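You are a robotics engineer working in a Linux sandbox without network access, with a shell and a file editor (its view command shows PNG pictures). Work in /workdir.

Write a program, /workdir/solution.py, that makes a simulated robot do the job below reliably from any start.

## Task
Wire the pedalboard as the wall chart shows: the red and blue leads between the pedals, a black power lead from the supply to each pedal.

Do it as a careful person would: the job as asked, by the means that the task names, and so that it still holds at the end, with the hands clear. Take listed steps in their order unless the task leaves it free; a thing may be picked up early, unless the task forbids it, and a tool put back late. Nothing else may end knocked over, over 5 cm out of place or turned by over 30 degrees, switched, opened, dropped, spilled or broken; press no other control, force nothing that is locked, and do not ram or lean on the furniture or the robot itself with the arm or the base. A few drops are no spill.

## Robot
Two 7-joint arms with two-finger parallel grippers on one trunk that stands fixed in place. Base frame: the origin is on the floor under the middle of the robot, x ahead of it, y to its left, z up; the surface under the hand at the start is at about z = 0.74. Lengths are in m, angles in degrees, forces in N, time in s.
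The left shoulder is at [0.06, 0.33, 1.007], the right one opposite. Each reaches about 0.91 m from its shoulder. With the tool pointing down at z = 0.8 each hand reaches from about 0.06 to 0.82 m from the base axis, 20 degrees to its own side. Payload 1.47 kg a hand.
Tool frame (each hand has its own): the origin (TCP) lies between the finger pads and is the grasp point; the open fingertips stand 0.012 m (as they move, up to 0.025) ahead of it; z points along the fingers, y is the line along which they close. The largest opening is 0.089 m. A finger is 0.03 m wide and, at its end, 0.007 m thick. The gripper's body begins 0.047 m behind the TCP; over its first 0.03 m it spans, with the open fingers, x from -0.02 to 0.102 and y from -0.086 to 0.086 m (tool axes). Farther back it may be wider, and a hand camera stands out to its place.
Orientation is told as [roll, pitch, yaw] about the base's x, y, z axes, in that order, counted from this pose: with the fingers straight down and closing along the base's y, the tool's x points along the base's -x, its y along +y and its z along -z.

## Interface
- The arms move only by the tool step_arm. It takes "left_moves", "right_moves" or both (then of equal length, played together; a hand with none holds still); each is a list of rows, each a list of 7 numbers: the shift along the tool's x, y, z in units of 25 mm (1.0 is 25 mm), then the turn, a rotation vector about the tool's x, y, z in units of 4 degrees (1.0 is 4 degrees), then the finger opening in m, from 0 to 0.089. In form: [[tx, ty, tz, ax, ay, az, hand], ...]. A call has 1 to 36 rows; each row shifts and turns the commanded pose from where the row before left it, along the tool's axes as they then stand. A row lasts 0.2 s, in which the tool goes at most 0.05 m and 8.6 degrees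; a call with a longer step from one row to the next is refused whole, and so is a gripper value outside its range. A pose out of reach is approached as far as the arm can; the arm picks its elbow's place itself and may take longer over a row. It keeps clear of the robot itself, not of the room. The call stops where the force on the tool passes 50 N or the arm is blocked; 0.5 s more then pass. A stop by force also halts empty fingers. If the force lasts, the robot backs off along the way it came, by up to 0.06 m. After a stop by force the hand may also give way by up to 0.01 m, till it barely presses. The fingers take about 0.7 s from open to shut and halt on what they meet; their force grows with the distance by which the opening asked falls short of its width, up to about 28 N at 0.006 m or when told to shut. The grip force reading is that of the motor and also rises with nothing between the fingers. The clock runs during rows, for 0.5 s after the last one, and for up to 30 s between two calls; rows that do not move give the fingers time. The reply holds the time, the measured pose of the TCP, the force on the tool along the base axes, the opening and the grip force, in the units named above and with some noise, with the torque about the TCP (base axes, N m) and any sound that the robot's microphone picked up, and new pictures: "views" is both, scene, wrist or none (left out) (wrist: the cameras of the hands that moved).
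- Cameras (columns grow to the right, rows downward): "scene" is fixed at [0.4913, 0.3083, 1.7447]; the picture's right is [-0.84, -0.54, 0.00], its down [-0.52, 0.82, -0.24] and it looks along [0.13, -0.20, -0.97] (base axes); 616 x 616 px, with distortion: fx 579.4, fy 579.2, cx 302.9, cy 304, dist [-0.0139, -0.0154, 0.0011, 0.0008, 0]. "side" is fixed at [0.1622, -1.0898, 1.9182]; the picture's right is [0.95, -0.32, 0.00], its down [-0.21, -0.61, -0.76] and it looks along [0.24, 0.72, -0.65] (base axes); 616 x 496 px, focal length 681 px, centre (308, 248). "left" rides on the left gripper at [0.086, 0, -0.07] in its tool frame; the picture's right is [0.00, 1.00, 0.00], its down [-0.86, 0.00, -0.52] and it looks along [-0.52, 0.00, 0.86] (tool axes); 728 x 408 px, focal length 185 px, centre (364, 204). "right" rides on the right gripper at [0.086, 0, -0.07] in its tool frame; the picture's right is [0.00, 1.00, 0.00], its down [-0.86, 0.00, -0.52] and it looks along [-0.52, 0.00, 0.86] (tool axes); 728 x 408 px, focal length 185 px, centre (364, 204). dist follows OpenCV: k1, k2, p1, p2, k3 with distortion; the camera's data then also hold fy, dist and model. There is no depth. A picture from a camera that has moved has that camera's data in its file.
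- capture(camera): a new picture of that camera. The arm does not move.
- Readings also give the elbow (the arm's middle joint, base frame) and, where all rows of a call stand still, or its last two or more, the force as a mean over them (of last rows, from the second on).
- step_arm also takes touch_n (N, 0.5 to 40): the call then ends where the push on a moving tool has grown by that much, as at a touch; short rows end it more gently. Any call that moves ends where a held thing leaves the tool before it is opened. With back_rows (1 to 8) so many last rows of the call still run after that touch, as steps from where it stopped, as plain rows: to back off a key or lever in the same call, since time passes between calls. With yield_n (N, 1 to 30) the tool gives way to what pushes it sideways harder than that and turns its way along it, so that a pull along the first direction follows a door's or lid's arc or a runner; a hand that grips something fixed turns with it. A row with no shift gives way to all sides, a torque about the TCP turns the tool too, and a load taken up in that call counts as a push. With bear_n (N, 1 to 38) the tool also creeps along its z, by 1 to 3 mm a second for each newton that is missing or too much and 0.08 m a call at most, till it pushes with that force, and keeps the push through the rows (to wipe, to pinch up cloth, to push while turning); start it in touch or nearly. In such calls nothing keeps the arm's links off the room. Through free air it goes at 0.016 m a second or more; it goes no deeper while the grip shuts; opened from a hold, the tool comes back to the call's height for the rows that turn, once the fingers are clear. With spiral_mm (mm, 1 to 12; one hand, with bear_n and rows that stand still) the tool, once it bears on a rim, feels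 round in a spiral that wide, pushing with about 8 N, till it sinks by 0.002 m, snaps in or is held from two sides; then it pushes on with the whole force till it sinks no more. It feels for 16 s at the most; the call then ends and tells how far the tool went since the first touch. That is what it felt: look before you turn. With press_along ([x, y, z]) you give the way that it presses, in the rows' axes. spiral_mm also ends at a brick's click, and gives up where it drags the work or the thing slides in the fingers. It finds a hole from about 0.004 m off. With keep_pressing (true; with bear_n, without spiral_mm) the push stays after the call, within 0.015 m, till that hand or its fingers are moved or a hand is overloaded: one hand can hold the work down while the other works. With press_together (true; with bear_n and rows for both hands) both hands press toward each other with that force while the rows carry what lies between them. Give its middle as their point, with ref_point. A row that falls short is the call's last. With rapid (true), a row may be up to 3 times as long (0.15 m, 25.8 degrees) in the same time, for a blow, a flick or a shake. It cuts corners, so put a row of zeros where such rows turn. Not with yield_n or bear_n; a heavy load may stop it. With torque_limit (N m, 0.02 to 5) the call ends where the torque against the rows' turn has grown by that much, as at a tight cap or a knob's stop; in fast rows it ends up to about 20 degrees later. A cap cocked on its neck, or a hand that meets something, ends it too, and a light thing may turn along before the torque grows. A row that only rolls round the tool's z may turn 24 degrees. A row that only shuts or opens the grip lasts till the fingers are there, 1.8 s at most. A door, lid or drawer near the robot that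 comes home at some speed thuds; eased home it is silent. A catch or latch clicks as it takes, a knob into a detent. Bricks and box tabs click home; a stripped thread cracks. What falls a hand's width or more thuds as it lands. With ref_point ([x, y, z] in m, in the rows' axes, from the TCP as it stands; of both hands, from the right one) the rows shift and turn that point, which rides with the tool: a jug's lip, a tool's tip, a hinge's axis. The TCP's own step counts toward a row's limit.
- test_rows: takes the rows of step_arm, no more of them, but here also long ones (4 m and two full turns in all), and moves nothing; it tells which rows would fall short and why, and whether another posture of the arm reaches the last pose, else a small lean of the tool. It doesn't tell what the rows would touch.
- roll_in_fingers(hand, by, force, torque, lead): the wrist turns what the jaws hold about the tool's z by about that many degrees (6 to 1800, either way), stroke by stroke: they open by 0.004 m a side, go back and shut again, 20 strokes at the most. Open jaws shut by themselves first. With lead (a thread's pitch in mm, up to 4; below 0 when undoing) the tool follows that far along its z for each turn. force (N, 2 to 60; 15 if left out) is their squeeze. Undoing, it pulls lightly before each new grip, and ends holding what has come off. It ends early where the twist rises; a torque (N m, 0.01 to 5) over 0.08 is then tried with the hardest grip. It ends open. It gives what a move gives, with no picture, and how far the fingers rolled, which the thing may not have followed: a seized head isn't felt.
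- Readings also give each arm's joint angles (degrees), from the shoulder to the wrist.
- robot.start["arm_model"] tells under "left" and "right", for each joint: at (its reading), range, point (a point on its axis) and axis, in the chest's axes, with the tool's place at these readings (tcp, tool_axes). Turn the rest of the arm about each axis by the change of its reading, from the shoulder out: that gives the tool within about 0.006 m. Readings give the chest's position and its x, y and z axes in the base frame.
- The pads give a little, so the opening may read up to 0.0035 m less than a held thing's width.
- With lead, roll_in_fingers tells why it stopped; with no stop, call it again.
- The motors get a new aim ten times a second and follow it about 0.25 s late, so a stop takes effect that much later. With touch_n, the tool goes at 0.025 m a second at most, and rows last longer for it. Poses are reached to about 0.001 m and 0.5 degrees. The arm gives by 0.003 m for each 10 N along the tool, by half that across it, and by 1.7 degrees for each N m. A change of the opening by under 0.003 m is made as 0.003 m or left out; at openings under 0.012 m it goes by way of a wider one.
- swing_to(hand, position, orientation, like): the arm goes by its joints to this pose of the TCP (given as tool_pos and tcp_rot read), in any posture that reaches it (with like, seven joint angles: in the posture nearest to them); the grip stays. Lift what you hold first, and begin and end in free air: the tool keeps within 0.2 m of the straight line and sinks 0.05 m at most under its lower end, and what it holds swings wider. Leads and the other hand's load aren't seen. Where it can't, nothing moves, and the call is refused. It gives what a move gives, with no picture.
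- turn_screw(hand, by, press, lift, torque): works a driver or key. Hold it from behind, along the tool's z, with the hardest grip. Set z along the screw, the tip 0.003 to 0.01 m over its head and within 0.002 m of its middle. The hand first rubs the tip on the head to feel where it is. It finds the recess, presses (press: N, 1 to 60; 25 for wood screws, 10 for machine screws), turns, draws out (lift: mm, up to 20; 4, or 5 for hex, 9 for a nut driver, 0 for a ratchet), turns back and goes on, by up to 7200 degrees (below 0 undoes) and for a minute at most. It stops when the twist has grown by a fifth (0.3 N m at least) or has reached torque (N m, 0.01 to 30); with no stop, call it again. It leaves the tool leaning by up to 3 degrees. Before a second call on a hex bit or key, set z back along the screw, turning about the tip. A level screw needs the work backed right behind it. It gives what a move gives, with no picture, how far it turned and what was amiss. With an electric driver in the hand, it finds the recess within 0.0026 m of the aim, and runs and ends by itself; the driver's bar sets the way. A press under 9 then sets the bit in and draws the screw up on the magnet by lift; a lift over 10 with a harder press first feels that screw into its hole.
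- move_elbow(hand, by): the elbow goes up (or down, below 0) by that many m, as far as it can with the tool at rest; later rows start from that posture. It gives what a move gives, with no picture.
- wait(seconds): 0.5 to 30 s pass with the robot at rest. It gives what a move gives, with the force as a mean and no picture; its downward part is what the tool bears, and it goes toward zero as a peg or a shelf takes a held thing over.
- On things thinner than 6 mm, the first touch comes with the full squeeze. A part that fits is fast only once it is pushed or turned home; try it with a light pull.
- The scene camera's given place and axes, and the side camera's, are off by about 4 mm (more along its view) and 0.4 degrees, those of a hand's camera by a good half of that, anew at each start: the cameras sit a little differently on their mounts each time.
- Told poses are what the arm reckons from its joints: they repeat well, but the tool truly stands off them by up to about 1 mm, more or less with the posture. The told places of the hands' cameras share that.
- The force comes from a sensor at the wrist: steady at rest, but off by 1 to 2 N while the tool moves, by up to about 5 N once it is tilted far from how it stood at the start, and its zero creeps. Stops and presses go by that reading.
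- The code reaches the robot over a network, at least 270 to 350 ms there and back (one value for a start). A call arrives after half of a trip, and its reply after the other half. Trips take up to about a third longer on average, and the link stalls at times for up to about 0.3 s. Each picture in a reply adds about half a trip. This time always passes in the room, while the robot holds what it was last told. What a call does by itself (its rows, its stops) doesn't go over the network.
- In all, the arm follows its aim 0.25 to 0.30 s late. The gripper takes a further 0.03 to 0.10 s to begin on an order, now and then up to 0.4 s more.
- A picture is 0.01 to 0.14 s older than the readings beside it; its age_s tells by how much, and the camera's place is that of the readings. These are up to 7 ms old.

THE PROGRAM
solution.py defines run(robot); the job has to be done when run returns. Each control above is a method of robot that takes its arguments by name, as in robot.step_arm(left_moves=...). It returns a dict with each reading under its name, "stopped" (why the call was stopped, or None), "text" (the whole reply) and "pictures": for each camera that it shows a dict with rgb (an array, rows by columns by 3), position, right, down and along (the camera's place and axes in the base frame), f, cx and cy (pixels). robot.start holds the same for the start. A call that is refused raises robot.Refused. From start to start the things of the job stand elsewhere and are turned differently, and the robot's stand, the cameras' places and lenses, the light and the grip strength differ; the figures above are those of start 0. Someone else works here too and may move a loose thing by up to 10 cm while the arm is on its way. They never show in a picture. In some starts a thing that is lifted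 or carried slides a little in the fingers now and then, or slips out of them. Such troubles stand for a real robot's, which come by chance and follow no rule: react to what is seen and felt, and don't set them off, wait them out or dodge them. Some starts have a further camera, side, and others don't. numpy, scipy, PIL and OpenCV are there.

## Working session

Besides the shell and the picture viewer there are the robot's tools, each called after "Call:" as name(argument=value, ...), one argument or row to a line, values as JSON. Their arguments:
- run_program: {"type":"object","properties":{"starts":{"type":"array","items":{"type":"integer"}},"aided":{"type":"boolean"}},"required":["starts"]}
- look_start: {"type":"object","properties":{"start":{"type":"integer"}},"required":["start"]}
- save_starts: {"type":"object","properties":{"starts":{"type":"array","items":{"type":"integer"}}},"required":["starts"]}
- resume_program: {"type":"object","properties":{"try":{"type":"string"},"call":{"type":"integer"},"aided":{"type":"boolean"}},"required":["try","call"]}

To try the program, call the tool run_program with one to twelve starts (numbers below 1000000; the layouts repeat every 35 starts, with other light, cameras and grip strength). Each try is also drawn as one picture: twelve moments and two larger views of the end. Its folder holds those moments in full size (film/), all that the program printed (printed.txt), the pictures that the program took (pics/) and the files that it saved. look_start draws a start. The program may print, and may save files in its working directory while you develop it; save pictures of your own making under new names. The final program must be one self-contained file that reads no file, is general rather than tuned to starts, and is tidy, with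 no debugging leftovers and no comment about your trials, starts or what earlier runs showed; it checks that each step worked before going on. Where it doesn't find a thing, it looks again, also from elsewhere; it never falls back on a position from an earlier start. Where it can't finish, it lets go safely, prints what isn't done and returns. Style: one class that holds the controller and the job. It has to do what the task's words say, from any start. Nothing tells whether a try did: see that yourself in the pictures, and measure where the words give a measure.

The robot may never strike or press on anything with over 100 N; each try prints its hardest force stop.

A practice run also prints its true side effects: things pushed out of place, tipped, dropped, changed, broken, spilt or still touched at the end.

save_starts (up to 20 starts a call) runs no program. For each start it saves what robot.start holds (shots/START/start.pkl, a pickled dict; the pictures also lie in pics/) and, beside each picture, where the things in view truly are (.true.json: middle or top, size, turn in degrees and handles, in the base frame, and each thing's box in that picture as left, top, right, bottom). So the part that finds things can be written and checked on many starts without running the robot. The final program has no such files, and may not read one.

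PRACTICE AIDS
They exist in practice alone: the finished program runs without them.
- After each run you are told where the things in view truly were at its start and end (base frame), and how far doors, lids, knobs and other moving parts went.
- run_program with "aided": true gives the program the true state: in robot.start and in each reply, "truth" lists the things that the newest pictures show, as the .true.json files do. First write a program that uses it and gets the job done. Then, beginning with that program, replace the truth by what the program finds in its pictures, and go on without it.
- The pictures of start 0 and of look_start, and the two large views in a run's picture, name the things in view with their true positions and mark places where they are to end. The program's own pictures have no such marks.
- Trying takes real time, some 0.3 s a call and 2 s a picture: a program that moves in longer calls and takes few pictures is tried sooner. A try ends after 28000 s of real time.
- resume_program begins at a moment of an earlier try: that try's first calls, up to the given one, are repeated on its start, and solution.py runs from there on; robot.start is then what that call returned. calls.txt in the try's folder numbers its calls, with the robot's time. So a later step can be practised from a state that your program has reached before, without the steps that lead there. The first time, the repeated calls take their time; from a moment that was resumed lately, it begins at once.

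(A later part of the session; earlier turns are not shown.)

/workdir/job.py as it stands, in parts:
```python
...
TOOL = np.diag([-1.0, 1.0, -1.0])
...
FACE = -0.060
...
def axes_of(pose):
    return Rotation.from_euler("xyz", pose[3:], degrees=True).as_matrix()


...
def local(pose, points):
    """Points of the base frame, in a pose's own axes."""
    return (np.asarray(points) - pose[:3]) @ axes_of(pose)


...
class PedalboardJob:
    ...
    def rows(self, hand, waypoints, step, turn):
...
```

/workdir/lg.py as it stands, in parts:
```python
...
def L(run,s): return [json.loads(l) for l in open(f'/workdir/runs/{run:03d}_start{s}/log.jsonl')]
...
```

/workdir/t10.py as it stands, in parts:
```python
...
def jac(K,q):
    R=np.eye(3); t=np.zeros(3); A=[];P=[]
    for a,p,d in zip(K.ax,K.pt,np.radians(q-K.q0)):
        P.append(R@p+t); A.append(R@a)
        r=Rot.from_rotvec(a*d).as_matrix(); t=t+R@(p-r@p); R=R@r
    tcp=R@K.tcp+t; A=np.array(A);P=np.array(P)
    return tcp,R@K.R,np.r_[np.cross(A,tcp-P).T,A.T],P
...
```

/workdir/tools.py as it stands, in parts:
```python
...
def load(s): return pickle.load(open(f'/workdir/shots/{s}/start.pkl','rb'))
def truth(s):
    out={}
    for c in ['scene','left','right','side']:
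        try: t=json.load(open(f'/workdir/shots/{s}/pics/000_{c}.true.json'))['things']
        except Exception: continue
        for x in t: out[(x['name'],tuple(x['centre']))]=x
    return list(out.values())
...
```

```bash
cd /workdir && cat src/d_job* && cat t14.py
```

```text
    # ------------------------------------------------------------------ looking round

    def lookouts(self):
        """Where the hands look over the table from; other places after each setback."""
        back, left = ((0, 0), (0.05, -0.06), (-0.02, -0.03), (0.09, 0))[self.setbacks % 4]
        y = min(0.16, 0.3 - self.board[1])
        return {"left": [self.before_board(0.085 + back, y + left, 0.185, 15, 30)],
                "right": [self.before_board(0.085 + back, -0.24 + left, 0.185, 15, -5)]}

    def overlooks(self):
        """Where the hands look straight down on the sockets from."""
        return {"left": [self.before_board(0.05, 0.1, 0.17, 20, 180)],
                "right": [self.before_board(0.05, -0.18, 0.17, 20, -180)]}

    def get_ready(self):
        """Finds the board, and the hand cameras' mounting errors from two opposite views of it."""
        self.board = self.search_board(self.views_of(self.now))
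        paths = {}
        for hand, side in SIDE.items():
            yaw = self.pose(hand)[5]
            paths[hand] = [np.array([0.46, 0.2 * side, 1.02, 0, 0, yaw + 45 * np.sign(180 * side - yaw)])]
        self.move(paths)
        goals = self.overlooks()
        self.swing_left_arm(goals["left"][0], 0.21)
        self.swing("right", goals["right"][0], [60, 28, -35, 101, 9, 38, 24])
        views = self.look(goals) + self.look(self.lookouts())
        if not self.fit_board(views, calibrate=True):
            raise Setback("the board was not found")

    def survey(self):
        """Maps of the table in front of the board."""
        self.opening = dict.fromkeys(SIDE, WIDE)
        goals = self.lookouts()
        views = self.look(goals)
        if self.now["left_elbow"][1] > 0.285:
            self.swing_left_arm(goals["left"][0], 0.265)
        if not self.fit_board(views):
            raise Setback("the board was not found")
        return self.table_maps(views, (self.board[0] - 0.45, -0.5), (self.board[0] + 0.05, 0.56))

    # ------------------------------------------------------------------ choosing a plug

    def choose_patch_plug(self, maps, socket, partner):
        plugs = [plug for plug in self.find_plugs(maps, socket.colour) if plug[1] > 0.3]
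        if partner in self.seated:
            anchor = self.before_board(0.015, partner.y, 0)
            plugs = [plug for plug, _ in plugs if math.dist(plug[:2], anchor[:2]) < 0.23][:1]
        else:
            plugs = [plug for plug, score in plugs[:2] if score > 0.6 * plugs[0][1]]
            plugs.sort(key=lambda plug: (self.clear_roll(plug, socket) is None, wrap(plug[5], 160)))
        if not plugs:
            raise Setback(f"no loose {socket.colour} plug is in sight")
        return plugs[0]

    def choose_power_plug(self, maps, socket, partner):
        found = self.find_plugs(maps, "black")
        if not found:
            raise Setback("no loose black plug is in sight")
        plugs = np.array([plug for plug, _ in found])
        ends, cables = map(np.array, zip(*(self.trace(maps, plug) for plug in plugs)))
        merit = np.array([score for _, score in found]) + cables
        leads_to = ramp(np.linalg.norm(ends[:, None] - plugs[:, :2], axis=2), 0.05, 0.02)
        leads_to *= 1 - np.eye(len(plugs))
        if partner in self.seated:
            anchor = self.before_board(0.02, partner.y, 0)[:2]
            merit += ramp(np.linalg.norm(ends - anchor, axis=1), 0.15, 0.05)
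            merit -= 0.5 * ((leads_to + leads_to.T) * (merit > 1.3)).max(1)
            merit -= 3 * (np.linalg.norm(plugs[:, :2] - anchor, axis=1) > POWER["span"] + 0.03)
            if self.other_end is not None:
                merit += 0.7 * ramp(np.linalg.norm(plugs[:, :2] - self.other_end, axis=1), 0.04, 0.01)
            return plugs[merit.argmax()]
        pairs = np.minimum(merit[:, None] + merit + 0.7 * (leads_to + leads_to.T), 4.0)
        pairs += plugs[:, :1] + plugs[:, 0]
        apart = np.linalg.norm(plugs[:, None, :2] - plugs[:, :2], axis=2)
        pairs -= 3 * ((apart < 0.05) | (apart > POWER["span"] + 0.03))
        pair = np.unravel_index(pairs.argmax(), pairs.shape)
        first, second = sorted(plugs[list(pair)], key=lambda plug: -SIDE[socket.hand] * plug[1])
        self.other_end = second[:2]
        return first

    # ------------------------------------------------------------------ picking up

    def hand_over(self, plug, colour):
        """The hand's pose for a grip on the plug's body, the fingertips just off the table."""
        lean = (AJAR / 2 + 0.007) * abs(math.sin(math.radians(plug[3])))
        gap = 0.0035 if self.setbacks % 2 else 0.0015
        return shifted(plug, -0.0045, 0, FINGERTIP - PLUGS[colour]["radius"] + max(gap, 0.0008 + lean))

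    def clear_roll(self, plug, socket):
        """The least roll round the plug with which the fingers stay off the board, if any."""
        flanks = np.array([(x, side * (AJAR / 2 + thick), height - FINGERTIP) for side in (1, -1)
                           for x in (-0.015, 0, 0.015) for height, thick in FINGER_FLANK])
        boxes = self.solids()
        for roll in (0, 4, -4, 8, -8, 12, -12):
            hand = self.hand_over(np.r_[plug[:3], roll, plug[4:]], socket.colour)
            points = local(self.board, place(hand, flanks))[:, None]
            if np.maximum(boxes[:, 0] - points, points - boxes[:, 1]).max(2).min() > 0.003:
                return roll
        return None

    def measure_plug(self, plug, socket):
        """Looks at the plug from close by, from its side if the wall leaves room and from behind."""
        hand, side, colour = socket.hand, SIDE[socket.hand], socket.colour
        self.opening[hand] = AJAR
        yaw = side * np.clip(wrap(side * plug[5], 155), 0, 310)
        stands = [(0.02, 0, yaw)]
        if plug[1] < 0.33:
            stands.insert(0, (0.05, -10, yaw + side * (-70 if side * yaw > 80 else 70)))
        views = []
        for back, pitch, heading in stands:
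            pose = shifted(np.r_[plug[:2], TABLE + 0.115, 0, 0, heading], -back) + [0, 0, 0, 0, pitch, 0]
            paths = {hand: [pose]}
            if hand == "left" and not views:
                paths["right"] = [np.array([0.42, -0.38, 1.0, 0, 0, -20])]
            views += [view for view in self.look(paths) if view["name"] == hand]
        maps = self.table_maps(views[-1:], plug[:2] - 0.09, plug[:2] + 0.09)
        for seen, score in self.find_plugs(maps, colour):
            ahead, left, _ = local(plug, seen[:3])
            if score > 0.35 and abs(ahead) < 0.03 and abs(left) < 0.015 and abs(wrap(seen[5] - plug[5])) < 40:
                break
        else:
            raise Setback(f"the {colour} plug is no longer there")
        seen[5] = wrap(seen[5], yaw)
        flat, _, share = self.fit_plug(views[-1:], seen, colour, (0.005, 0.005, 0, 0, 0, 10))
        if len(views) > 1:
            raised, _, agreed = self.fit_plug(views, flat, colour, (0.005, 0.005, 0.004, 0, 8, 10))
            self.note("fits", flat, share, raised, agreed)
            if agreed > 0.6 and (raised[2] > flat[2] + 0.002 or abs(raised[4]) > 2.5):
                rest = flat[2] + PLUGS[colour]["half"] * abs(math.sin(math.radians(raised[4])))
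                return np.r_[raised[:2], max(raised[2], rest), raised[3:]]
        if share < 0.4:
            raise Setback(f"the {colour} plug's outline is unclear")
        return flat

    def pick_up(self, plug, socket):
        hand, colour = socket.hand, socket.colour
        plug = self.measure_plug(plug, socket)
        plug[3] = self.clear_roll(plug, socket) or 0
        goal = self.hand_over(plug, colour)
        self.move({hand: [shifted(goal, up=0.07), shifted(goal, up=0.016)]}, step=0.025)
        self.move({hand: [goal]}, step=0.002, free=False, touch_n=4)
        if local(goal, self.pose(hand)[:3])[2] > 0.003:
            raise Setback(f"the fingers landed on something beside the {colour} plug")
        width = self.grip(hand, 0.0)
        self.note("grasp", plug, width)
        if not -0.0015 < width - 2 * PLUGS[colour]["radius"] < 0.001:
            raise Setback(f"the grip on the {colour} plug is {1000 * width:.1f} mm wide")
        self.grasp = local(plug, self.pose(hand)[:3]) * [1, 0, 1]
        self.way_back = [plug]
        return plug

    # ------------------------------------------------------------------ plugging in

    def at_socket(self, socket, depth, height=SOCKET_HEIGHT):
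        """A plug's pose with its tip that deep in the socket.

        It is rolled so that the hand leans away from the wall, or toward a far shoulder."""
        plug, side = PLUGS[socket.colour], SIDE[socket.hand]
        pose = self.before_board(plug["half"] + plug["pin"] - depth, socket.y, height, 0, self.board[5])
        x, y = self.before_board(0.02, socket.y, 0)[:2]
        pose[3] = -side * np.clip(500 * (math.dist((x, side * y), SHOULDER) - 0.67), 0, 20)
        against_wall = 130 * (y - 0.26) - 0.8 * pose[5]
        if socket.hand == "left" and against_wall > 0:
            pose[3] = min(against_wall, 18)
        return pose

    def carry(self, socket, poses, **options):
        """Takes the held plug through these poses, and checks that it is still there."""
        self.move({socket.hand: [shifted(pose, *self.grasp) for pose in poses]}, **options)
        if self.now[socket.hand + "_grip_width"] < 2 * PLUGS[socket.colour]["radius"] - 0.003:
            self.way_back = []
            raise Setback(f"the {socket.colour} plug slipped out of the fingers")

    def bring_over(self, plug, socket, partner):
        """Carries the plug to a spot over and before its socket, and checks the board from there."""
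        ready = self.at_socket(socket, -0.015, 0.085)
        lifted = shifted(plug, -0.025, 0, 0.08)
        path = [shifted(plug, up=0.02), lifted]
        if socket.colour != "black" and partner not in self.seated:
            path += [shifted(ready, -0.085) + [0, 0, 0.115, 0, 0, 0]]
        elif socket.colour != "black":
            path[1] = shifted(plug, -0.01, 0, 0.05)
            for distance, aside, yaw in ((0.195, 0, 180), (0.18, 0.055, 135), (0.145, 0.095, 90),
                                         (0.1, 0.1, 45)):
                if yaw < plug[5] - 20:
                    path.append(self.before_board(distance, partner.y + aside, 0.065, 0, yaw + ready[5]))
        self.way_back += path
        self.carry(socket, path + [ready], step=0.03, views="wrist")
        for _ in range(2):
            if not self.fit_board(self.views_of(self.now)):
                break
            before, ready = ready, self.at_socket(socket, -0.015, 0.085)
            self.note("refit", self.board, ready - before, self.fit_quality)
            if math.dist(before[:3], ready[:3]) < 0.015:
                self.way_back.append(ready)
                return
            self.carry(socket, [ready], step=0.03, views="wrist")
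        raise Setback("the board was not found")

    def feel(self, socket):
        """How deep the tip is by the hand's pose, and how hard it is pushed back."""
        mouth = self.at_socket(socket, 0)
        depth = local(shifted(mouth, *self.grasp), self.pose(socket.hand)[:3])[0]
        return depth, -self.force(socket.hand) @ axes_of(mouth)[:, 0]

    def nudge(self, hand, ahead, step=0.012, **options):
        self.move({hand: [shifted(self.pose(hand), ahead)]}, step=step, free=False, **options)

    def insert(self, socket):
        hand, pin = socket.hand, PLUGS[socket.colour]["pin"]
        self.carry(socket, [self.at_socket(socket, -0.012), self.at_socket(socket, -0.004)], step=0.015)
        self.way_back.append(self.at_socket(socket, -0.015))
        _, idle = self.feel(socket)
        self.carry(socket, [self.at_socket(socket, 0.0035)], step=0.0015, free=False, touch_n=5)
        depth, push = self.feel(socket)
        self.note("probe", depth, push - idle)
        if push - idle > 3 or depth < 0.002:
            self.now = self.robot.step_arm(**{hand + "_moves": [[0.0] * 7] * 3}, bear_n=6, spiral_mm=6,
                                           press_along=[-1, 0, 0])
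            first, (depth, push) = depth, self.feel(socket)
            self.note("spiral", depth, push - idle)
            if depth < first + 0.0015:
                raise Setback(f"the plug did not find {socket.name}")
        if pin > 0.02:
            self.nudge(hand, pin - 0.012 - depth, step=0.003, touch_n=7)
            depth, push = self.feel(socket)
            self.note("slide", depth, push - idle)
        for extra in (0.003, 0.005, 0.007):
            if "snap" in self.now["text"]:
                break
            self.nudge(hand, pin + extra - depth - max(push - idle, 0) / STIFFNESS)
            depth, push = self.feel(socket)
            self.note("push", depth, push - idle)
        if "snap" not in self.now["text"]:
            raise Setback(f"the plug did not snap into {socket.name}")
        self.nudge(hand, -max(push - idle, 0) / STIFFNESS)
        self.seated.add(socket)
        self.way_back = []

    def let_go(self, socket):
        """Lays a plug that is still held back on the table, opens the fingers and lifts the hand."""
        hand = socket.hand
        if self.way_back:
            rest, path, self.way_back = self.way_back[0], self.way_back[:0:-1], []
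            for poses, options in ((path, dict(step=0.02)), ([rest], dict(step=0.003, touch_n=4))):
                self.move({hand: [shifted(pose, *self.grasp) for pose in poses]}, free=False, **options)
        if self.opening[hand] == 0:
            self.grip(hand, 0.021)
        here = self.pose(hand)
        if here[2] < TABLE + 0.11:
            self.move({hand: [shifted(here, -0.003, 0, TABLE + 0.125 - here[2])]}, step=0.02, free=False)

    # ------------------------------------------------------------------ the job

    def connect(self, socket, partner):
        """Plugs one end of a lead into a socket; partner is the socket for its other end."""
        choose = self.choose_power_plug if socket.colour == "black" else self.choose_patch_plug
        plug = choose(self.survey(), socket, partner)
        self.note("chosen", plug)
        try:
            self.bring_over(self.pick_up(plug, socket), socket, partner)
            self.insert(socket)
        finally:
            self.let_go(socket)

    def work(self):
        self.get_ready()
        for lead in WIRING:
            for socket, partner in (lead, lead[::-1]):
                self.setbacks = 0
                while socket not in self.seated and self.setbacks < 4:
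                    self.note("socket", socket.name)
                    try:
                        self.connect(socket, partner)
                    except (Setback, self.robot.Refused) as setback:
                        print(f"{socket.name}: {setback}")
                        self.setbacks += 1
        self.setbacks = 0
        self.survey()
        self.look(self.overlooks())
        print("seated", len(self.seated), self.now["time_s"])

from t13 import *
from scipy.optimize import least_squares
import sys
def fit(j,views,pose,colour,spread,power,lenfree,excl,dbg=None):
    radius,half=PLUGS[colour]['radius'],PLUGS[colour]['half']
    ring=np.radians(np.arange(0,360,15))
    def body(a,b,ra,rb): return np.concatenate([np.c_[np.full(24,x),r*np.cos(ring),r*np.sin(ring)] for x,r in ((a,ra),(b,rb))])
    def outside(view,pose,pixels,hull):
        rim=j.project(view,place(pose,hull)); axis=rim[:24].mean(0)-rim[24:48].mean(0)
        ang=math.atan2(axis[1],axis[0])+np.radians(np.r_[np.arange(0,360,15),84,86,88,92,94,96,264,266,268,272,274,276]); n=np.stack([np.cos(ang),np.sin(ang)])
        return (pixels@n-(rim@n).max(0)).max(1)
    start=pose; x=np.zeros(7+len(views)); sp=np.array(spread)
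    H=body(half,-half,radius,radius)
    for it in range(2):
        data=[]
        for v in views:
            c=j.project(v,pose[None,:3])[0].round(); px=grid(np.arange(-40,41),np.arange(-40,41))+c
            d=outside(v,pose,px,H); ok=(d<6)&(sample(v['free'],px)>0.99)
            if excl and it:
                end=np.sign(local(pose,v['eye'])[0])
                ok&=outside(v,pose,px,body(end*half,end*(half+0.012),0.0035 if end>0 else 0.005,0.0035))>0.5
            px=px[ok]; d=d[ok]
            r,g,b=(sample(v['rgb'][...,k],px) for k in range(3))
            far=d>3
            a,o=(r,g) if colour=='red' else (b,r)
            val=(a-np.median(a[far]/(o[far]+1))*o)/(r+g+b+30)**power
            lo,hi=np.median(val[far]),np.median(val[d<-2])
            data.append((px,((val-lo)/(hi-lo)).clip(0,1)))
        def f(x):
            p=start+x[:6]*sp
            return np.concatenate([(1/(1+np.exp((outside(v,p,px,H*[1+lenfree*s,1,1])-x[6])/0.7))-val)/0.3 for v,(px,val),s in zip(views,data,x[7:])]+[x])
        r=least_squares(f,x,loss='soft_l1',max_nfev=30); x=r.x; pose=start+x[:6]*sp
    if dbg is not None:
        for v,(px,val) in zip(views,data):
            im=np.zeros(v['rgb'].shape,'f4'); im[px[:,1].astype(int),px[:,0].astype(int)]=(val*200+40)[:,None]
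            c,M=crop(j,dict(v,rgb=im),pose[:3],0.03,200); hull=cv2.convexHull((np.c_[j.project(v,place(pose,H)),np.ones(48)]@M.T).astype('i4')); cv2.polylines(c,[hull],True,(255,0,0)); dbg.append(c)
    return pose,x[6:],np.sqrt(np.mean(r.fun**2))*0.3
C=[c for c in cases() if c[2]!='black' and (c[0],c[1]) not in ((70,27),(70,147))]
for power,lenfree,excl in ((1,0,1),(1,0.2,0),(1,0.2,1),(0.5,0.2,1)):
  E=[]; D=[]
  for s,n,c,flat,vs,t,j in C:
    p,g,rms=fit(j,vs,flat,c,(.005,.005,.004,0,10,10),power,lenfree,excl,D)
    e=-(local(p,t['centre'])-[0.01,0,0])*1e3
    E.append((*e,p[4]-(90-t['tilt']),g[0],*g[1:]*20))
  E=np.array(E); print(power,lenfree,excl,E.mean(0),E.std(0),E[:,3])
  if (power,lenfree,excl)==(1,0.2,1): save('a',montage(D[:32],8))
```

```bash
cd /workdir && cat t10.py t13.py lg.py tr.py ov.py tools.py | head -300; python -c "
import json,glob
t=json.load(open(sorted(glob.glob('shots/0/pics/*scene*.true.json')+glob.glob('shots/0/*scene*.true.json'))[0]))
print(json.dumps(t)[:3000])"
```

```text
from lg import *; from base import rot
from scipy.spatial.transform import Rotation as Rot
np.set_printoptions(linewidth=200,suppress=True,precision=0)
def jac(K,q):
    R=np.eye(3); t=np.zeros(3); A=[];P=[]
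    for a,p,d in zip(K.ax,K.pt,np.radians(q-K.q0)):
        P.append(R@p+t); A.append(R@a)
        r=Rot.from_rotvec(a*d).as_matrix(); t=t+R@(p-r@p); R=R@r
    tcp=R@K.tcp+t; A=np.array(A);P=np.array(P)
    return tcp,R@K.R,np.r_[np.cross(A,tcp-P).T,A.T],P
def sim(K,q,rows,null=None):
    p,R,_,_=jac(K,q); T=np.eye(3); q=q.copy()
    for r in rows:
        for k in range(2):
            p=p+R@T@np.array(r[:3])*0.0125 if k==0 else p+R0@T@np.array(r[:3])*0.0125
            if k==0: R0=R
            R=R@T@Rot.from_rotvec(np.radians(np.array(r[3:6])*2)).as_matrix()@T
            for it in range(3):
                a,b,J,_=jac(K,q); e=np.r_[p-a,Rot.from_matrix(R@b.T).as_rotvec()]
                Ji=np.linalg.pinv(J); dq=Ji@e
                if null is not None and it==0: dq=dq+(np.eye(7)-Ji@J)@null(q)
                q=q+np.degrees(dq)
    return q
if __name__=='__main__':
  G=L(12,8); K=Kin(G[0],'left')
  for n in (1,5,8,9,10,12,13,14,15,22,23,24,40,41,42):
    q0=np.array(G[n-1]['left_joint angles']); q1=np.array(G[n]['left_joint angles'])
    q=sim(K,q0,G[n]['args']['left_moves'])
    print(n,q0,'->',q1,'sim',q,'e',np.array([K.fk(x)[2][3,1] for x in (q0,q1,q)])*1e3)
from ov import *
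import pickle
np.set_printoptions(linewidth=200,suppress=True,precision=1)
def build():
    C=[]
    for s in (70,13,24,8):
        j=J(); P=picsof(12,s); ks=list(P)
        j.board=j.search_board(views(j,12,s,P,0)); j.fit_board(views(j,12,s,P,ks[1])+views(j,12,s,P,ks[2]),True)
        for l in open(f'runs/012_start{s}/notes.txt'):
            w=l.replace('[','').replace(']','').split()
            if w[2]=='socket': name=' '.join(w[3:])
            if w[2]=='fits':
                so=[x for p in WIRING for x in p if x.name==name][0]; n=int(w[0])
                flat=np.array(w[3:9],float)/[1e3,1e3,1e3,1,1,1]
                vs=[views(j,12,s,P,k,so.hand)[0] for k in (n-1,n)]
                T=[t for t in P[n][1]['truth'] if t['name']==(so.colour+' patch plug' if so.colour!='black' else 'power plug')]
                t=min(T,key=lambda t:math.dist(t['centre'],flat[:3]))
                if math.dist(t['centre'],flat[:3])<0.025:
                    for v in vs: v['rgb']=v['rgb'].astype('u1'); v['free']=v['free'].astype('u1')
                    C.append((s,n,so.colour,flat,vs,t,dict(j.mounts)))
    pickle.dump(C,open('cases12.pkl','wb'))
def cases():
    for s,n,c,flat,vs,t,m in pickle.load(open('cases12.pkl','rb')):
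        for v in vs: v['rgb']=v['rgb'].astype('f4'); v['free']=v['free'].astype('f4')
        j=J(); j.mounts=m; yield s,n,c,flat,vs,t,j
if __name__=='__main__':
    build(); print(len(list(cases())))
import json,sys,glob,numpy as np
from kin import Kin
def L(run,s): return [json.loads(l) for l in open(f'/workdir/runs/{run:03d}_start{s}/log.jsonl')]
def show(run,s,a,b,hand='left'):
    G=L(run,s); K=Kin(G[0],'left')
    N={}
    for l in open(f'/workdir/runs/{run:03d}_start{s}/notes.txt'): N.setdefault(int(l.split()[0]),[]).append(l.split(None,2)[2].strip())
    for e in G:
        if a<=e['n']<=b:
            h=hand
            q=np.array(e['left_joint angles']); p=K.fk(q)[2]
            ar=e['args']; nr=len(ar.get('left_moves',ar.get('right_moves',[])))
            print(e['n'],'%.0f'%e['time_s'],e['call'][:5],nr,''.join(k[0].upper() for k in ar if 'moves' in k),np.round(np.array(e[h+'_tool_pos'])*1e3).astype(int).tolist(),np.round(e[h+'_tcp_rot']).astype(int).tolist(),'F',np.round(e[h+'_wrist_force']).astype(int).tolist(),
              *(('J7 %d e %d c %d'%(q[6],e['left_elbow'][1]*1e3,(0.83*e['left_elbow'][1]+0.17*p[5,1])*1e3),) if h=='left' else ()),(e['stopped'] or '')[15:75],'SNAP' if 'snap' in e['text'] else '')
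            for n in N.get(e['n'],[]): print('      ',n[:170])
if __name__=='__main__': show(int(sys.argv[1]),int(sys.argv[2]),int(sys.argv[3]),int(sys.argv[4]),*sys.argv[5:])
from lg import *
def track(run,s,name):
    last=None
    for e in L(run,s):
        c=[(t['centre'],t.get('yaw')) for t in e.get('truth',[]) if t['name']==name]
        if c and (last is None or len(c)!=len(last) or np.abs(np.array([x[0] for x in c])-np.array([x[0] for x in last])).max()>0.0025):
            print(e['n'],'%.0f'%e['time_s'],c); last=c
if __name__=='__main__': track(int(sys.argv[1]),int(sys.argv[2]),sys.argv[3])
from t7 import *
from lg import L
import glob,os
def picsof(run,s):
    """call number -> {camera: picture}"""
    G=L(run,s); files=sorted(glob.glob(f'/workdir/runs/{run:03d}_start{s}/pics/*.json')); files=[f for f in files if 'true' not in f]
    nums=sorted({os.path.basename(f).split('_')[0] for f in files},key=int)
    calls=[e for e in G if e['pics']]
    assert len(nums)==len(calls),(len(nums),len(calls))
    return {e['n']:(k,e) for k,e in zip(nums,calls)}
def views(j,run,s,P,n,only=None):
    k,e=P[n]; return j.views_of(dict(e,pictures={c:rp(run,s,f'{k}_{c}') for c in e['pics'] if only in (None,c)}))
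def crop(j,v,c,size=0.045,out=300):
    p=j.project(v,c[None])[0]; r=size*v['f']/((c-v['eye'])@v['axes'][2]); k=out/(2*r)
    M=np.array([[k,0,out/2-k*p[0]],[0,k,out/2-k*p[1]]])
    return np.ascontiguousarray(gam(cv2.warpAffine(v['rgb'],M,(out,out),flags=cv2.INTER_CUBIC).clip(0,255))),M
if __name__=='__main__':
  ims=[]
  for s,ns,col in ((13,(24,25,42,43),'red'),(13,(68,69,103,104),'blue'),(70,(7,8,71,72),'red')):
    j=J(); P=picsof(12,s)
    for n in ns:
        if n not in P: print('no',n,list(P)); continue
        v=views(j,12,s,P,n,'left')[0]; e=P[n][1]
        T=[t for t in e['truth'] if t['name']==col+' patch plug']; t=min(T,key=lambda t:math.dist(t['centre'][:2],e['left_tool_pos'][:2]))
        ims.append(label(crop(j,v,np.array(t['centre']),0.06,360)[0],f"{s}/{n} t{t['tilt']}"))
  save('a',montage(ims,4))
import pickle, json, numpy as np, cv2
def load(s): return pickle.load(open(f'/workdir/shots/{s}/start.pkl','rb'))
def truth(s):
    out={}
    for c in ['scene','left','right','side']:
        try: t=json.load(open(f'/workdir/shots/{s}/pics/000_{c}.true.json'))['things']
        except Exception: continue
        for x in t: out[(x['name'],tuple(x['centre']))]=x
    return list(out.values())
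def save(name,rgb): cv2.imwrite(f'/workdir/view/{name}.png',np.ascontiguousarray(rgb[...,::-1]))
def montage(ims,cols):
    h=max(i.shape[0] for i in ims); w=max(i.shape[1] for i in ims)
    rows=(len(ims)+cols-1)//cols
    M=np.zeros((rows*h,cols*w,3),np.uint8)
    for k,i in enumerate(ims):
        M[(k//cols)*h:(k//cols)*h+i.shape[0],(k%cols)*w:(k%cols)*w+i.shape[1]]=i
    return M
def label(im,t):
    im=np.ascontiguousarray(im.copy()); cv2.putText(im,str(t),(4,18),0,0.6,(255,255,0),2); return im
def pic(run,name):
    import glob
    f=glob.glob(f'/workdir/runs/{run:03d}_*/pics/{name}.png')[0]
    d=json.load(open(f[:-3]+'json'))
    for k in ('position','right','down','along'): d[k]=np.array(d[k])
    d['rgb']=cv2.imread(f)[...,::-1].copy()
    return d
def gam(im,g=0.6): return (255*(im/255.)**g).astype(np.uint8)
def proj(c,P):
    P=np.asarray(P,float); d=P-c['position']
    z=d@c['along']; x=d@c['right']/z; y=d@c['down']/z
    if 'dist' in c:
        k1,k2,p1,p2,k3=c['dist']; r2=x*x+y*y; q=1+k1*r2+k2*r2**2+k3*r2**3
        x,y=x*q+2*p1*x*y+p2*(r2+2*x*x), y*q+p1*(r2+2*y*y)+2*p2*x*y
    return np.stack([c['f']*x+c['cx'],c.get('fy',c['f'])*y+c['cy']],-1),z
def rect(c,o,a,b,w,h,res,interp=cv2.INTER_CUBIC):
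    u,v=np.meshgrid(np.arange(w)*res,np.arange(h)*res)
    P=np.array(o)+u[...,None]*np.array(a)+v[...,None]*np.array(b)
    q,z=proj(c,P); q[z<0.01]=-99
    return cv2.remap(c['rgb'],(q[...,0]-0.5).astype('f4'),(q[...,1]-0.5).astype('f4'),interp)
def top(c,x0=0.85,y0=0.6,w=0.9,h=0.6,res=0.001,z=0.745,grid=True):
    im=np.ascontiguousarray(gam(rect(c,[x0,y0,z],[0,-1,0],[-1,0,0],int(w/res),int(h/res),res)))
    if grid:
        for y in np.arange(-1,1,0.1):
            k=int(round((y0-y)/res)); cv2.line(im,(k,0),(k,8),(0,255,255)); cv2.putText(im,'%.1f'%y,(k-12,20),0,0.35,(0,255,255))
        for x in np.arange(0,1,0.1):
            k=int(round((x0-x)/res)); cv2.line(im,(0,k),(8,k),(0,255,255)); cv2.putText(im,'%.1f'%x,(10,k+4),0,0.35,(0,255,255))
    return im
def rp(run,start,name):
    f=f'/workdir/runs/{run:03d}_start{start}/pics/{name}.png'
    d=json.load(open(f[:-3]+'json'))
    for k in ('position','right','down','along'): d[k]=np.array(d[k])
    d['rgb']=cv2.imread(f)[...,::-1].copy()
    return d
{"time_s": 0.0, "things": [{"name": "red patch lead", "centre": [0.576, 0.281, 0.744], "corners": [[0.565, 0.207, 0.747], [0.565, 0.207, 0.747], [0.588, 0.355, 0.747], [0.588, 0.355, 0.747]], "top_z": 0.747, "box": [238, 370, 296, 438]}, {"name": "red patch plug", "centre": [0.593, 0.388, 0.747], "size": [0.014, 0.014, 0.07], "yaw": -11.0, "tilt": 90, "foot_top_z": [0.74, 0.754], "box": [210, 435, 239, 469]}, {"name": "red patch plug", "centre": [0.559, 0.174, 0.747], "size": [0.014, 0.014, 0.07], "yaw": -14.0, "tilt": 90, "foot_top_z": [0.74, 0.754], "box": [295, 340, 324, 373]}, {"name": "blue patch lead", "centre": [0.627, -0.051, 0.744], "corners": [[0.627, -0.126, 0.747], [0.627, -0.126, 0.747], [0.627, 0.024, 0.747], [0.627, 0.024, 0.747]], "top_z": 0.747, "box":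 [323, 201, 366, 265]}, {"name": "blue patch plug", "centre": [0.627, 0.057, 0.747], "size": [0.014, 0.014, 0.07], "yaw": -2.0, "tilt": 90, "foot_top_z": [0.74, 0.754], "box": [301, 263, 324, 297]}, {"name": "blue patch plug", "centre": [0.626, -0.159, 0.747], "size": [0.014, 0.014, 0.07], "yaw": -6.0, "tilt": 90, "foot_top_z": [0.74, 0.754], "box": [363, 172, 385, 202]}, {"name": "power lead", "centre": [0.536, 0.075, 0.742], "corners": [[0.525, 0.31, 0.746], [0.545, -0.16, 0.746], [0.545, -0.16, 0.746], [0.525, 0.31, 0.746]], "top_z": 0.746, "box": [284, 209, 413, 434]}, {"name": "power plug", "centre": [0.524, 0.331, 0.746], "size": [0.012, 0.012, 0.046], "yaw": 3.0, "tilt": 90, "foot_top_z": [0.738, 0.753], "box": [270, 433, 286, 459]}, {"name": "power plug", "centre": [0.546, -0.18, 0.746], "size": [0.012, 0.012, 0.046], "yaw": -178.0, "tilt": 90, "foot_top_z": [0.738, 0.753], "box": [411, 189, 424, 210]}, {"name": "power lead", "centre": [0.448, 0.054, 0.742], "corners": [[0.435, -0.181, 0.746], [0.435, -0.181, 0.746], [0.459, 0.288, 0.746], [0.459, 0.288, 0.746]], "top_z": 0.746, "box": [324, 230, 471, 445]}, {"name": "power plug", "centre": [0.46, 0.309, 0.746], "size": [0.012, 0.012, 0.046], "yaw": -3.0, "tilt": 90, "foot_top_z": [0.738, 0.753], "box": [309, 444, 326, 468]}, {"name": "power plug", "centre": [0.434, -0.202, 0.746], "size": [0.012, 0.012, 0.046], "yaw": 177.0, "tilt": 90, "foot_top_z": [0.738, 0.753], "box": [469, 211, 483, 231]}, {"name": "power lead", "centre": [0.397, 0.132, 0.742], "corners": [[0.392, 0.367, 0.746], [0.399, -0.103, 0.746], [0.399, -0.103, 0.746], [0.392, 0.367, 0.746]], "top_z": 0.746, "box": [334, 274, 467, 509]}, {"name": "power plug", "centre": [0.392, 0.387, 0.746], "size": [0.012, 0.012, 0.046], "yaw": 1.0, "tilt": 90, "foot_top_z":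 [0.738, 0.753], "box": [319, 507, 335, 534]}, {"name": "power plug", "centre": [0.399, -0.124, 0.746], "size": [0.012, 0.012, 0.046], "yaw": -179.0, "tilt": 90, "foot_top_z": [0.738, 0.753], "box": [466, 254, 480, 276]}]}
```

View /workdir/start0/pics/000_side.png

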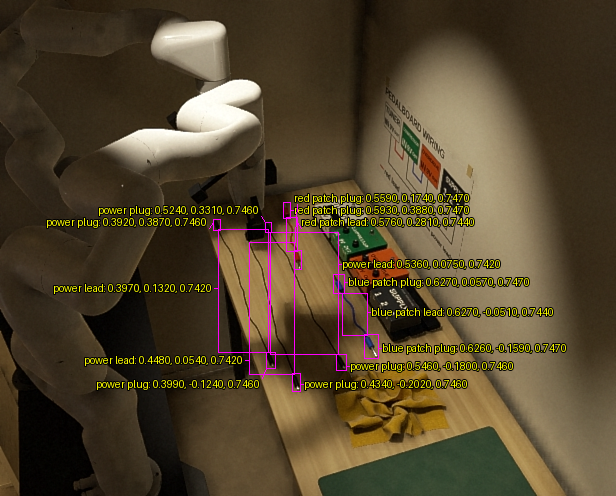

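```bash
cd /workdir && cat kin.py | head -60; cat > t15.py <<'E'
from tools import *
from job import *
import pickle
B=pickle.load(open('boards2.pkl','rb'))
for s in range(35):
    b=B[s]; bp=np.array([b[0],b[1],0.74,0,0,np.degrees(b[2])]); T=truth(s)
    out='%2d b %3d %3d %3d |'%(s,b[0]*1e3,b[1]*1e3,bp[5])
    for name in ('red patch plug','blue patch plug'):
        P=sorted([t for t in T if t['name']==name],key=lambda t:-t['centre'][1])
        for t in P:
            l=local(bp,t['centre']); out+=' (%3d %4d y%4d)'%((FACE-l[0])*1e3,l[1]*1e3,t['centre'][1]*1e3)
        out+=' |'
    P=[t for t in T if t['name']=='power plug']
    Ls=sorted([t for t in P if t['centre'][1]>0.1],key=lambda t:-t['centre'][0]); Rs=sorted([t for t in P if t['centre'][1]<0.1],key=lambda t:-t['centre'][0])
    out+=' L '+' '.join('%d/%d'%((FACE-local(bp,t['centre'])[0])*1e3,t['centre'][1]*1e3) for t in Ls)+' R '+' '.join('%d/%d'%((FACE-local(bp,t['centre'])[0])*1e3,t['centre'][1]*1e3) for t in Rs)
    print(out)
E
python t15.py
```

```text
import numpy as np
from scipy.spatial.transform import Rotation as Rot
from scipy.optimize import least_squares
from base import rot
class Kin:
    def __init__(s,start,h):
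        m=start['arm_model'][h]; s.q0=np.array(m['at']); s.ax=np.array(m['axis']); s.ax/=np.linalg.norm(s.ax,axis=1)[:,None]
        c=np.array(start['chest position']); s.pt=np.array(m['point'])+c; s.tcp=np.array(m['tcp'])+c
        s.R=rot(*start[h+'_tcp_rot']); s.rng=np.array(m['range'])
    def fk(s,q):
        R=np.eye(3); t=np.zeros(3); pts=[]
        for a,p,d in zip(s.ax,s.pt,np.radians(q-s.q0)):
            pts.append(R@p+t)
            r=Rot.from_rotvec(a*d).as_matrix(); t=t+R@(p-r@p); R=R@r
        return R@s.tcp+t,R@s.R,np.array(pts)
    def ik(s,p,R,seed,extra):
        def f(q):
            a,b,pts=s.fk(q)
            return np.r_[(a-p)*1000,np.degrees(Rot.from_matrix(b@R.T).as_rotvec())*3,extra(q,pts),0.002*(q-seed)]
        r=least_squares(f,seed); return r.x,np.abs(r.fun[:7]).max(),s.fk(r.x)[2]
 0 b 724  91   2 | ( 57  302 y 388) (101   90 y 174) | ( 39  -29 y  57) ( 50 -245 y-159) | L 128/331 193/309 257/387 R 131/-180 244/-202 275/-124
 1 b 673 152   1 | ( 36  276 y 427) ( 53   61 y 211) | ( 46  -99 y  50) ( 51 -315 y-166) | L 77/425 155/355 235/325 R 63/-85 192/-156 232/-186
 2 b 598 174  -3 | ( 57  256 y 438) ( 44   40 y 222) | ( 72  -52 y 130) ( 30 -264 y -84) | L 135/431 176/459 243/434 R 70/-80 138/-52 195/-77
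 3 b 769  99   7 | ( 34  296 y 381) ( 62   81 y 165) | ( 68  -46 y  37) (117 -256 y-178) | L 96/312 123/380 211/418 R 213/-197 214/-131 282/-93
 4 b 667  82  -2 | ( 99  338 y 428) ( 71  123 y 212) | ( 57  -49 y  39) ( 50 -265 y-177) | L 116/354 148/424 226/274 R 108/-157 132/-87 183/-237
 5 b 717 173   0 | ( 60  241 y 415) ( 74   25 y 199) | ( 67  -91 y  82) ( 74 -307 y-134) | L 132/373 167/372 220/434 R 124/-138 164/-140 219/-77
 6 b 738 150  -3 | ( 67  218 y 376) ( 71    1 y 160) | ( 49 -103 y  54) ( 33 -318 y-162) | L 98/312 156/413 208/279 R 105/-198 139/-98 177/-232
 7 b 732 125   2 | ( 44  300 y 422) ( 34   84 y 206) | ( 55  -87 y  34) ( 51 -302 y-181) | L 81/332 128/379 153/261 R 106/-179 199/-250 226/-126
 8 b 595 135   0 | ( 60  292 y 428) ( 39   77 y 213) | ( 68  -59 y  76) ( 67 -275 y-140) | L 92/321 130/356 168/359 R 23/-186 121/-156 226/-149
 9 b 732 113   4 | ( 44  292 y 397) ( 59   77 y 182) | ( 98   37 y 139) ( 80 -178 y -75) | L 128/393 178/381 245/298 R 155/-119 202/-130 227/-211
10 b 691 171  -1 | ( 47  320 y 495) ( 56  103 y 279) | ( 55   15 y 191) ( 35 -199 y -25) | L 145/416 202/523 260/369 R 87/-93 172/11 236/-142
11 b 708 118  -6 | (109  235 y 372) ( 93   20 y 156) | ( 59  -66 y  66) ( 35 -281 y-150) | L 71/414 208/304 284/397 R 78/-93 130/-207 229/-115
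12 b 734 137   5 | ( 82  258 y 383) (101   43 y 167) | ( 90  -95 y  29) ( 62 -310 y-182) | L 32/325 122/441 236/354 R 141/-182 170/-71 190/-150
13 b 656 142   0 | ( 36  309 y 452) ( 82   98 y 241) | ( 30  -64 y  78) ( 71 -276 y-134) | L 121/390 156/454 221/376 R 97/-49 129/-116 200/-135
14 b 718  93   4 | ( 51  293 y 376) ( 42   77 y 162) | ( 48  -12 y  72) ( 91 -224 y-143) | L 120/325 157/395 241/323 R 100/-84 191/-185 233/-186
15 b 703 159   5 | ( 35  237 y 386) ( 72   23 y 170) | ( 94  -93 y  51) (110 -309 y-165) | L 71/401 123/323 140/401 R 163/-188 163/-108 226/-109
16 b 735 143  -2 | (104  241 y 391) ( 96   25 y 175) | ( 77  -70 y  78) ( 90 -286 y-137) | L 126/303 145/277 200/436 R 157/-206 204/-74 213/-224
17 b 740 166  -1 | (  6   96 y 265) ( 49 -115 y  54) | ( 91  -61 y 109) (105 -276 y-106) | L 101/397 192/357 250/270 R 57/-114 192/-236 267/-143
18 b 733 160  -1 | ( 41  214 y 377) ( 34   -1 y 161) | (132   -8 y 156) ( 16 -190 y -28) | L 130/389 149/456 263/486 R 60/-120 204/-23 241/-45
19 b 624  99  -4 | (120  296 y 408) (106   80 y 192) | ( 97  -34 y  76) ( 68 -248 y-139) | L 161/388 209/341 234/267 R 105/-123 235/-238 246/-143
20 b 650 102  -1 | ( 37  269 y 375) ( 36   53 y 159) | ( 68  -74 y  32) ( 44 -289 y-184) | L 74/425 170/396 238/317 R 99/-85 151/-115 203/-194
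21 b 725 123   2 | ( 48  307 y 426) ( 38   91 y 211) | ( 66  -19 y  99) (106 -231 y-115) | L 50/332 99/332 163/412 R 70/-180 154/-179 221/-98
22 b 715 169   5 | ( 24  273 y 434) ( 64   61 y 219) | ( 94  -83 y  72) ( 78 -298 y-141) | L 76/413 171/335 212/378 R 120/-98 183/-128 235/-176
23 b 709 165   2 | ( 73  236 y 396) ( 64   20 y 181) | (104 -123 y  35) ( 82 -338 y-179) | L 98/317 200/435 243/327 R 173/-192 178/-75 230/-176
24 b 753 175   4 | ( 51  256 y 422) ( 81   42 y 206) | ( 69  -70 y  95) ( 79 -286 y-121) | L 103/353 142/369 169/290 R 142/-159 187/-143 268/-218
25 b 721 104  -3 | ( 99  272 y 385) ( 54   60 y 171) | ( 45  -44 y  66) ( 47 -259 y-149) | L 147/306 171/381 235/233 R 139/-205 172/-130 207/-279
26 b 751 167   7 | ( 29  252 y 405) ( 80   42 y 190) | ( 79 -105 y  44) (107 -319 y-172) | L 99/336 143/434 197/311 R 147/-175 162/-74 256/-200
27 b 716 181   0 | ( 41  156 y 337) ( 36  -59 y 121) | (103  -60 y 119) ( 75 -275 y -95) | L 103/379 128/285 187/390 R 154/-120 178/-216 215/-121
28 b 715 156   0 | ( 46  225 y 382) ( 53    9 y 166) | ( 96  -40 y 116) ( 83 -255 y -99) | L 123/332 149/420 252/303 R 96/-179 151/-193 210/-84
29 b 724 152   0 | ( 49  218 y 372) ( 70    4 y 158) | ( 99 -131 y  23) ( 10 -327 y-174) | L 131/404 169/401 215/336 R 60/-103 106/-107 164/-174
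30 b 695 151   2 | ( 49  299 y 446) ( 57   83 y 230) | ( 47  -13 y 133) ( 62 -229 y -83) | L 86/355 137/478 215/352 R 125/-31 147/-154 190/-157
31 b 666 138   6 | ( 23  294 y 421) ( 58   80 y 205) | ( 65  -55 y  69) ( 89 -269 y-147) | L 112/309 112/385 196/396 R 194/-125 218/-201 283/-115
32 b 755 138  -9 | (102  224 y 387) ( 87    8 y 172) | ( 50 -119 y  39) (-19 -324 y-174) | L 132/350 179/418 197/268 R 67/-161 127/-243 173/-86
33 b 703 135   6 | ( 46  247 y 370) ( 77   33 y 154) | ( 83  -84 y  36) ( 65 -299 y-176) | L 89/289 108/434 225/354 R 143/-73 188/-218 271/-158
34 b 708 179   0 | ( 46  208 y 388) ( 41   -7 y 172) | ( 86  -53 y 126) ( 72 -269 y -90) | L 112/301 145/390 184/384 R 144/-117 161/-206 234/-125
```

```bash
cd /workdir && cat > t16.py <<'E'
from t10 import *
from job import *
G=L(12,8)
for h,side,ey in (('left',1,0.2),('right',-1,-0.3)):
    K=Kin(G[0],h); print(h,K.rng.tolist())
    for x0,y0 in ((0.6,0.31),(0.45,0.25)):
      seed=np.array([40,25,-40,100,20,70,0.]); p0=np.array([x0,y0 if side>0 else y0-0.4,0.953])
      q0,e,pts=K.ik(p0,rot(0,5,180),seed,lambda q,pts:np.array([300*(pts[3,1]-ey)]))
      print(' from',p0*1e3,q0,'elbow',pts[3]*1e3)
      for x,y in (((0.35,0.38),(0.5,0.38),(0.7,0.36),(0.45,0.2),(0.45,0.05),(0.65,0.05),(0.35,0.1)) if side>0 else ((0.35,-0.25),(0.35,-0.05),(0.62,-0.2),(0.6,0.02),(0.68,-0.05))):
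        out=''
        for yaw in (20,90,180,270,310):
            a=np.r_[p0,0,5,180*side]; b=np.array([x,y,0.78,0,0,yaw*side]); rows=[]; here=a
            for there in np.linspace(a,b,25)[1:]:
                axes = axes_of(here) @ TOOL; spin = Rotation.from_matrix(axes.T @ axes_of(there) @ TOOL).as_rotvec()
                rows.append([*((there - here)[:3] @ axes / 0.025), *(np.degrees(spin) / 4)]); here=there
            K.R=K.R; 
            q=q0.copy(); 
            for there in np.linspace(a,b,25)[1:]:
                for it in range(3):
                    p,R,J,_=jac(K,q); q=q+np.degrees(np.linalg.pinv(J)@np.r_[there[:3]-p,Rot.from_matrix(rot(*there[3:])@R.T).as_rotvec()])
            az=np.degrees(np.arctan2(0.33-side*y,x-0.06))
            out+=' | J2 %3d J7 %4d d%4d e %3d'%(q[1],q[6],q[6]-(yaw-180+az),K.fk(q)[2][3,1]*1e3)
        print('  ',x,y,out)
E
python t16.py
```

```text
left [[-175.0, 175.0], [-116.0, 118.0], [-175.0, 175.0], [-3.0, 181.0], [-175.0, 175.0], [-95.0, 178.0], [-175.0, 175.0]]
 from [600. 310. 953.] [ 67.  32. -77. 106.  35.  65. -21.] elbow [ 171.  200. 1251.]
   0.35 0.38  | J2  13 J7 -185 d -16 e 278 | J2  15 J7 -120 d -20 e 262 | J2  24 J7  -42 d -32 e 210 | J2  45 J7   34 d -45 e 121 | J2  53 J7   71 d -48 e  91
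   0.5 0.38  | J2  19 J7 -183 d -16 e 279 | J2  23 J7 -119 d -22 e 253 | J2  33 J7  -39 d -33 e 198 | J2  49 J7   40 d -42 e 136 | J2  56 J7   78 d -45 e 116
   0.7 0.36  | J2  49 J7 -177 d -14 e 275 | J2  53 J7 -112 d -19 e 251 | J2  59 J7  -27 d -24 e 223 | J2  66 J7   58 d -28 e 202 | J2  70 J7   97 d -29 e 196
   0.45 0.2  | J2  13 J7 -155 d -13 e 250 | J2  17 J7  -91 d -20 e 225 | J2  31 J7  -16 d -34 e 159 | J2  51 J7   63 d -45 e  91 | J2  58 J7  100 d -47 e  71
   0.45 0.05  | J2  24 J7 -140 d -16 e 189 | J2  28 J7  -77 d -23 e 164 | J2  40 J7    1 d -34 e 116 | J2  56 J7   83 d -42 e  73 | J2  62 J7  121 d -44 e  60
   0.65 0.05  | J2  51 J7 -147 d -13 e 167 | J2  55 J7  -82 d -18 e 145 | J2  61 J7    1 d -23 e 121 | J2  68 J7   88 d -27 e 103 | J2  71 J7  126 d -28 e  97
   0.35 0.1  | J2   7 J7 -132 d -11 e 256 | J2  12 J7  -69 d -18 e 237 | J2  33 J7    0 d -38 e 161 | J2  54 J7   80 d -48 e 105 | J2  62 J7  118 d -50 e  90
 from [450. 250. 953.] [-52. -32.  57. 136.  30.  61. -12.] elbow [  14.  200. 1271.]
   0.35 0.38  | J2 -10 J7 -176 d  -6 e 309 | J2 -11 J7 -110 d -11 e 295 | J2 -15 J7  -30 d -20 e 261 | J2 -32 J7   41 d -38 e 174 | J2 -43 J7   75 d -44 e 127
   0.5 0.38  | J2  21 J7 -146 d  19 e 421 | J2  22 J7  -75 d  21 e 427 | J2 -14 J7  -13 d  -7 e 317 | J2 -37 J7   47 d -35 e 183 | J2 -46 J7   82 d -40 e 149
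   0.7 0.36  | J2  61 J7 -136 d  25 e 464 | J2  59 J7  -68 d  24 e 456 | J2 -55 J7  -23 d -21 e 242 | J2 -61 J7   61 d -25 e 218 | J2 -64 J7   99 d -27 e 208
   0.45 0.2  | J2  17 J7 -121 d  19 e 369 | J2  19 J7  -49 d  22 e 381 | J2 -23 J7   -8 d -26 e 197 | J2 -43 J7   66 d -41 e 114 | J2 -52 J7  102 d -45 e  86
   0.45 0.05  | J2  36 J7  -93 d  31 e 359 | J2 -27 J7  -76 d -22 e 170 | J2 -36 J7    4 d -31 e 131 | J2 -52 J7   84 d -40 e  82 | J2 -59 J7  122 d -43 e  66
   0.65 0.05  | J2  65 J7 -108 d  25 e 330 | J2 -53 J7  -80 d -16 e 154 | J2 -58 J7    4 d -21 e 132 | J2 -65 J7   89 d -25 e 110 | J2 -68 J7  127 d -27 e 103
   0.35 0.1  | J2   7 J7 -111 d   9 e 314 | J2  -9 J7  -64 d -13 e 250 | J2 -28 J7    3 d -34 e 178 | J2 -51 J7   81 d -47 e 112 | J2 -60 J7  118 d -49 e  94
right [[-175.0, 175.0], [-116.0, 118.0], [-175.0, 175.0], [-3.0, 181.0], [-175.0, 175.0], [-95.0, 178.0], [-175.0, 175.0]]
 from [600. -90. 953.] [  2.  22.  27.  94. -14.  62.  33.] elbow [ 214. -300. 1260.]
   0.35 -0.25  | J2  -9 J7 -152 d  -8 e -303 | J2  -9 J7  -81 d  -7 e -306 | J2  -8 J7    9 d  -5 e -309 | J2  -8 J7  100 d  -4 e -312 | J2  -8 J7  140 d  -4 e -313
   0.35 -0.05  | J2  14 J7  -98 d  17 e -311 | J2  11 J7  -33 d  12 e -296 | J2  10 J7   52 d   8 e -286 | J2   9 J7  139 d   5 e -278 | J2   8 J7  178 d   4 e -276
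   0.62 -0.2  | J2  44 J7 -122 d  24 e -394 | J2  39 J7  -58 d  18 e -365 | J2  35 J7   24 d  11 e -331 | J2  34 J7  107 d   4 e -300 | J2  33 J7  143 d   0 e -287
   0.6 0.02  | J2  56 J7 -105 d  21 e -281 | J2  52 J7  -39 d  17 e -263 | J2  48 J7   44 d  11 e -239 | J2  46 J7  127 d   4 e -213 | J2  46 J7  164 d   1 e -202
   0.68 -0.05  | J2  63 J7 -117 d  17 e -291 | J2  60 J7  -51 d  14 e -277 | J2  56 J7   33 d   9 e -255 | J2  55 J7  117 d   3 e -232 | J2  54 J7  155 d   0 e -222
 from [ 450. -150.  953.] [ -8. -12.  32. 131.   5.  54.  21.] elbow [  48. -300. 1303.]
   0.35 -0.25  | J2  -8 J7 -146 d  -1 e -321 | J2  -8 J7  -78 d  -3 e -316 | J2  -9 J7    8 d  -6 e -306 | J2 -10 J7   94 d -10 e -293 | J2 -11 J7  132 d -13 e -286
   0.35 -0.05  | J2  10 J7 -107 d   8 e -287 | J2  10 J7  -36 d   9 e -289 | J2  11 J7   54 d  10 e -293 | J2  11 J7  145 d  11 e -295 | J2  11 J7  185 d  11 e -295
   0.62 -0.2  | J2  39 J7 -129 d  17 e -361 | J2  37 J7  -61 d  15 e -349 | J2  36 J7   25 d  12 e -336 | J2  35 J7  112 d   9 e -323 | J2  34 J7  150 d   7 e -317
   0.6 0.02  | J2  54 J7 -107 d  19 e -270 | J2  52 J7  -40 d  16 e -260 | J2  49 J7   46 d  13 e -247 | J2  48 J7  133 d  10 e -234 | J2  47 J7  171 d   8 e -227
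   0.68 -0.05  | J2  61 J7 -119 d  15 e -282 | J2  59 J7  -51 d  13 e -273 | J2  57 J7   35 d  10 e -262 | J2  56 J7  121 d   7 e -249 | J2  55 J7  160 d   5 e -242
```

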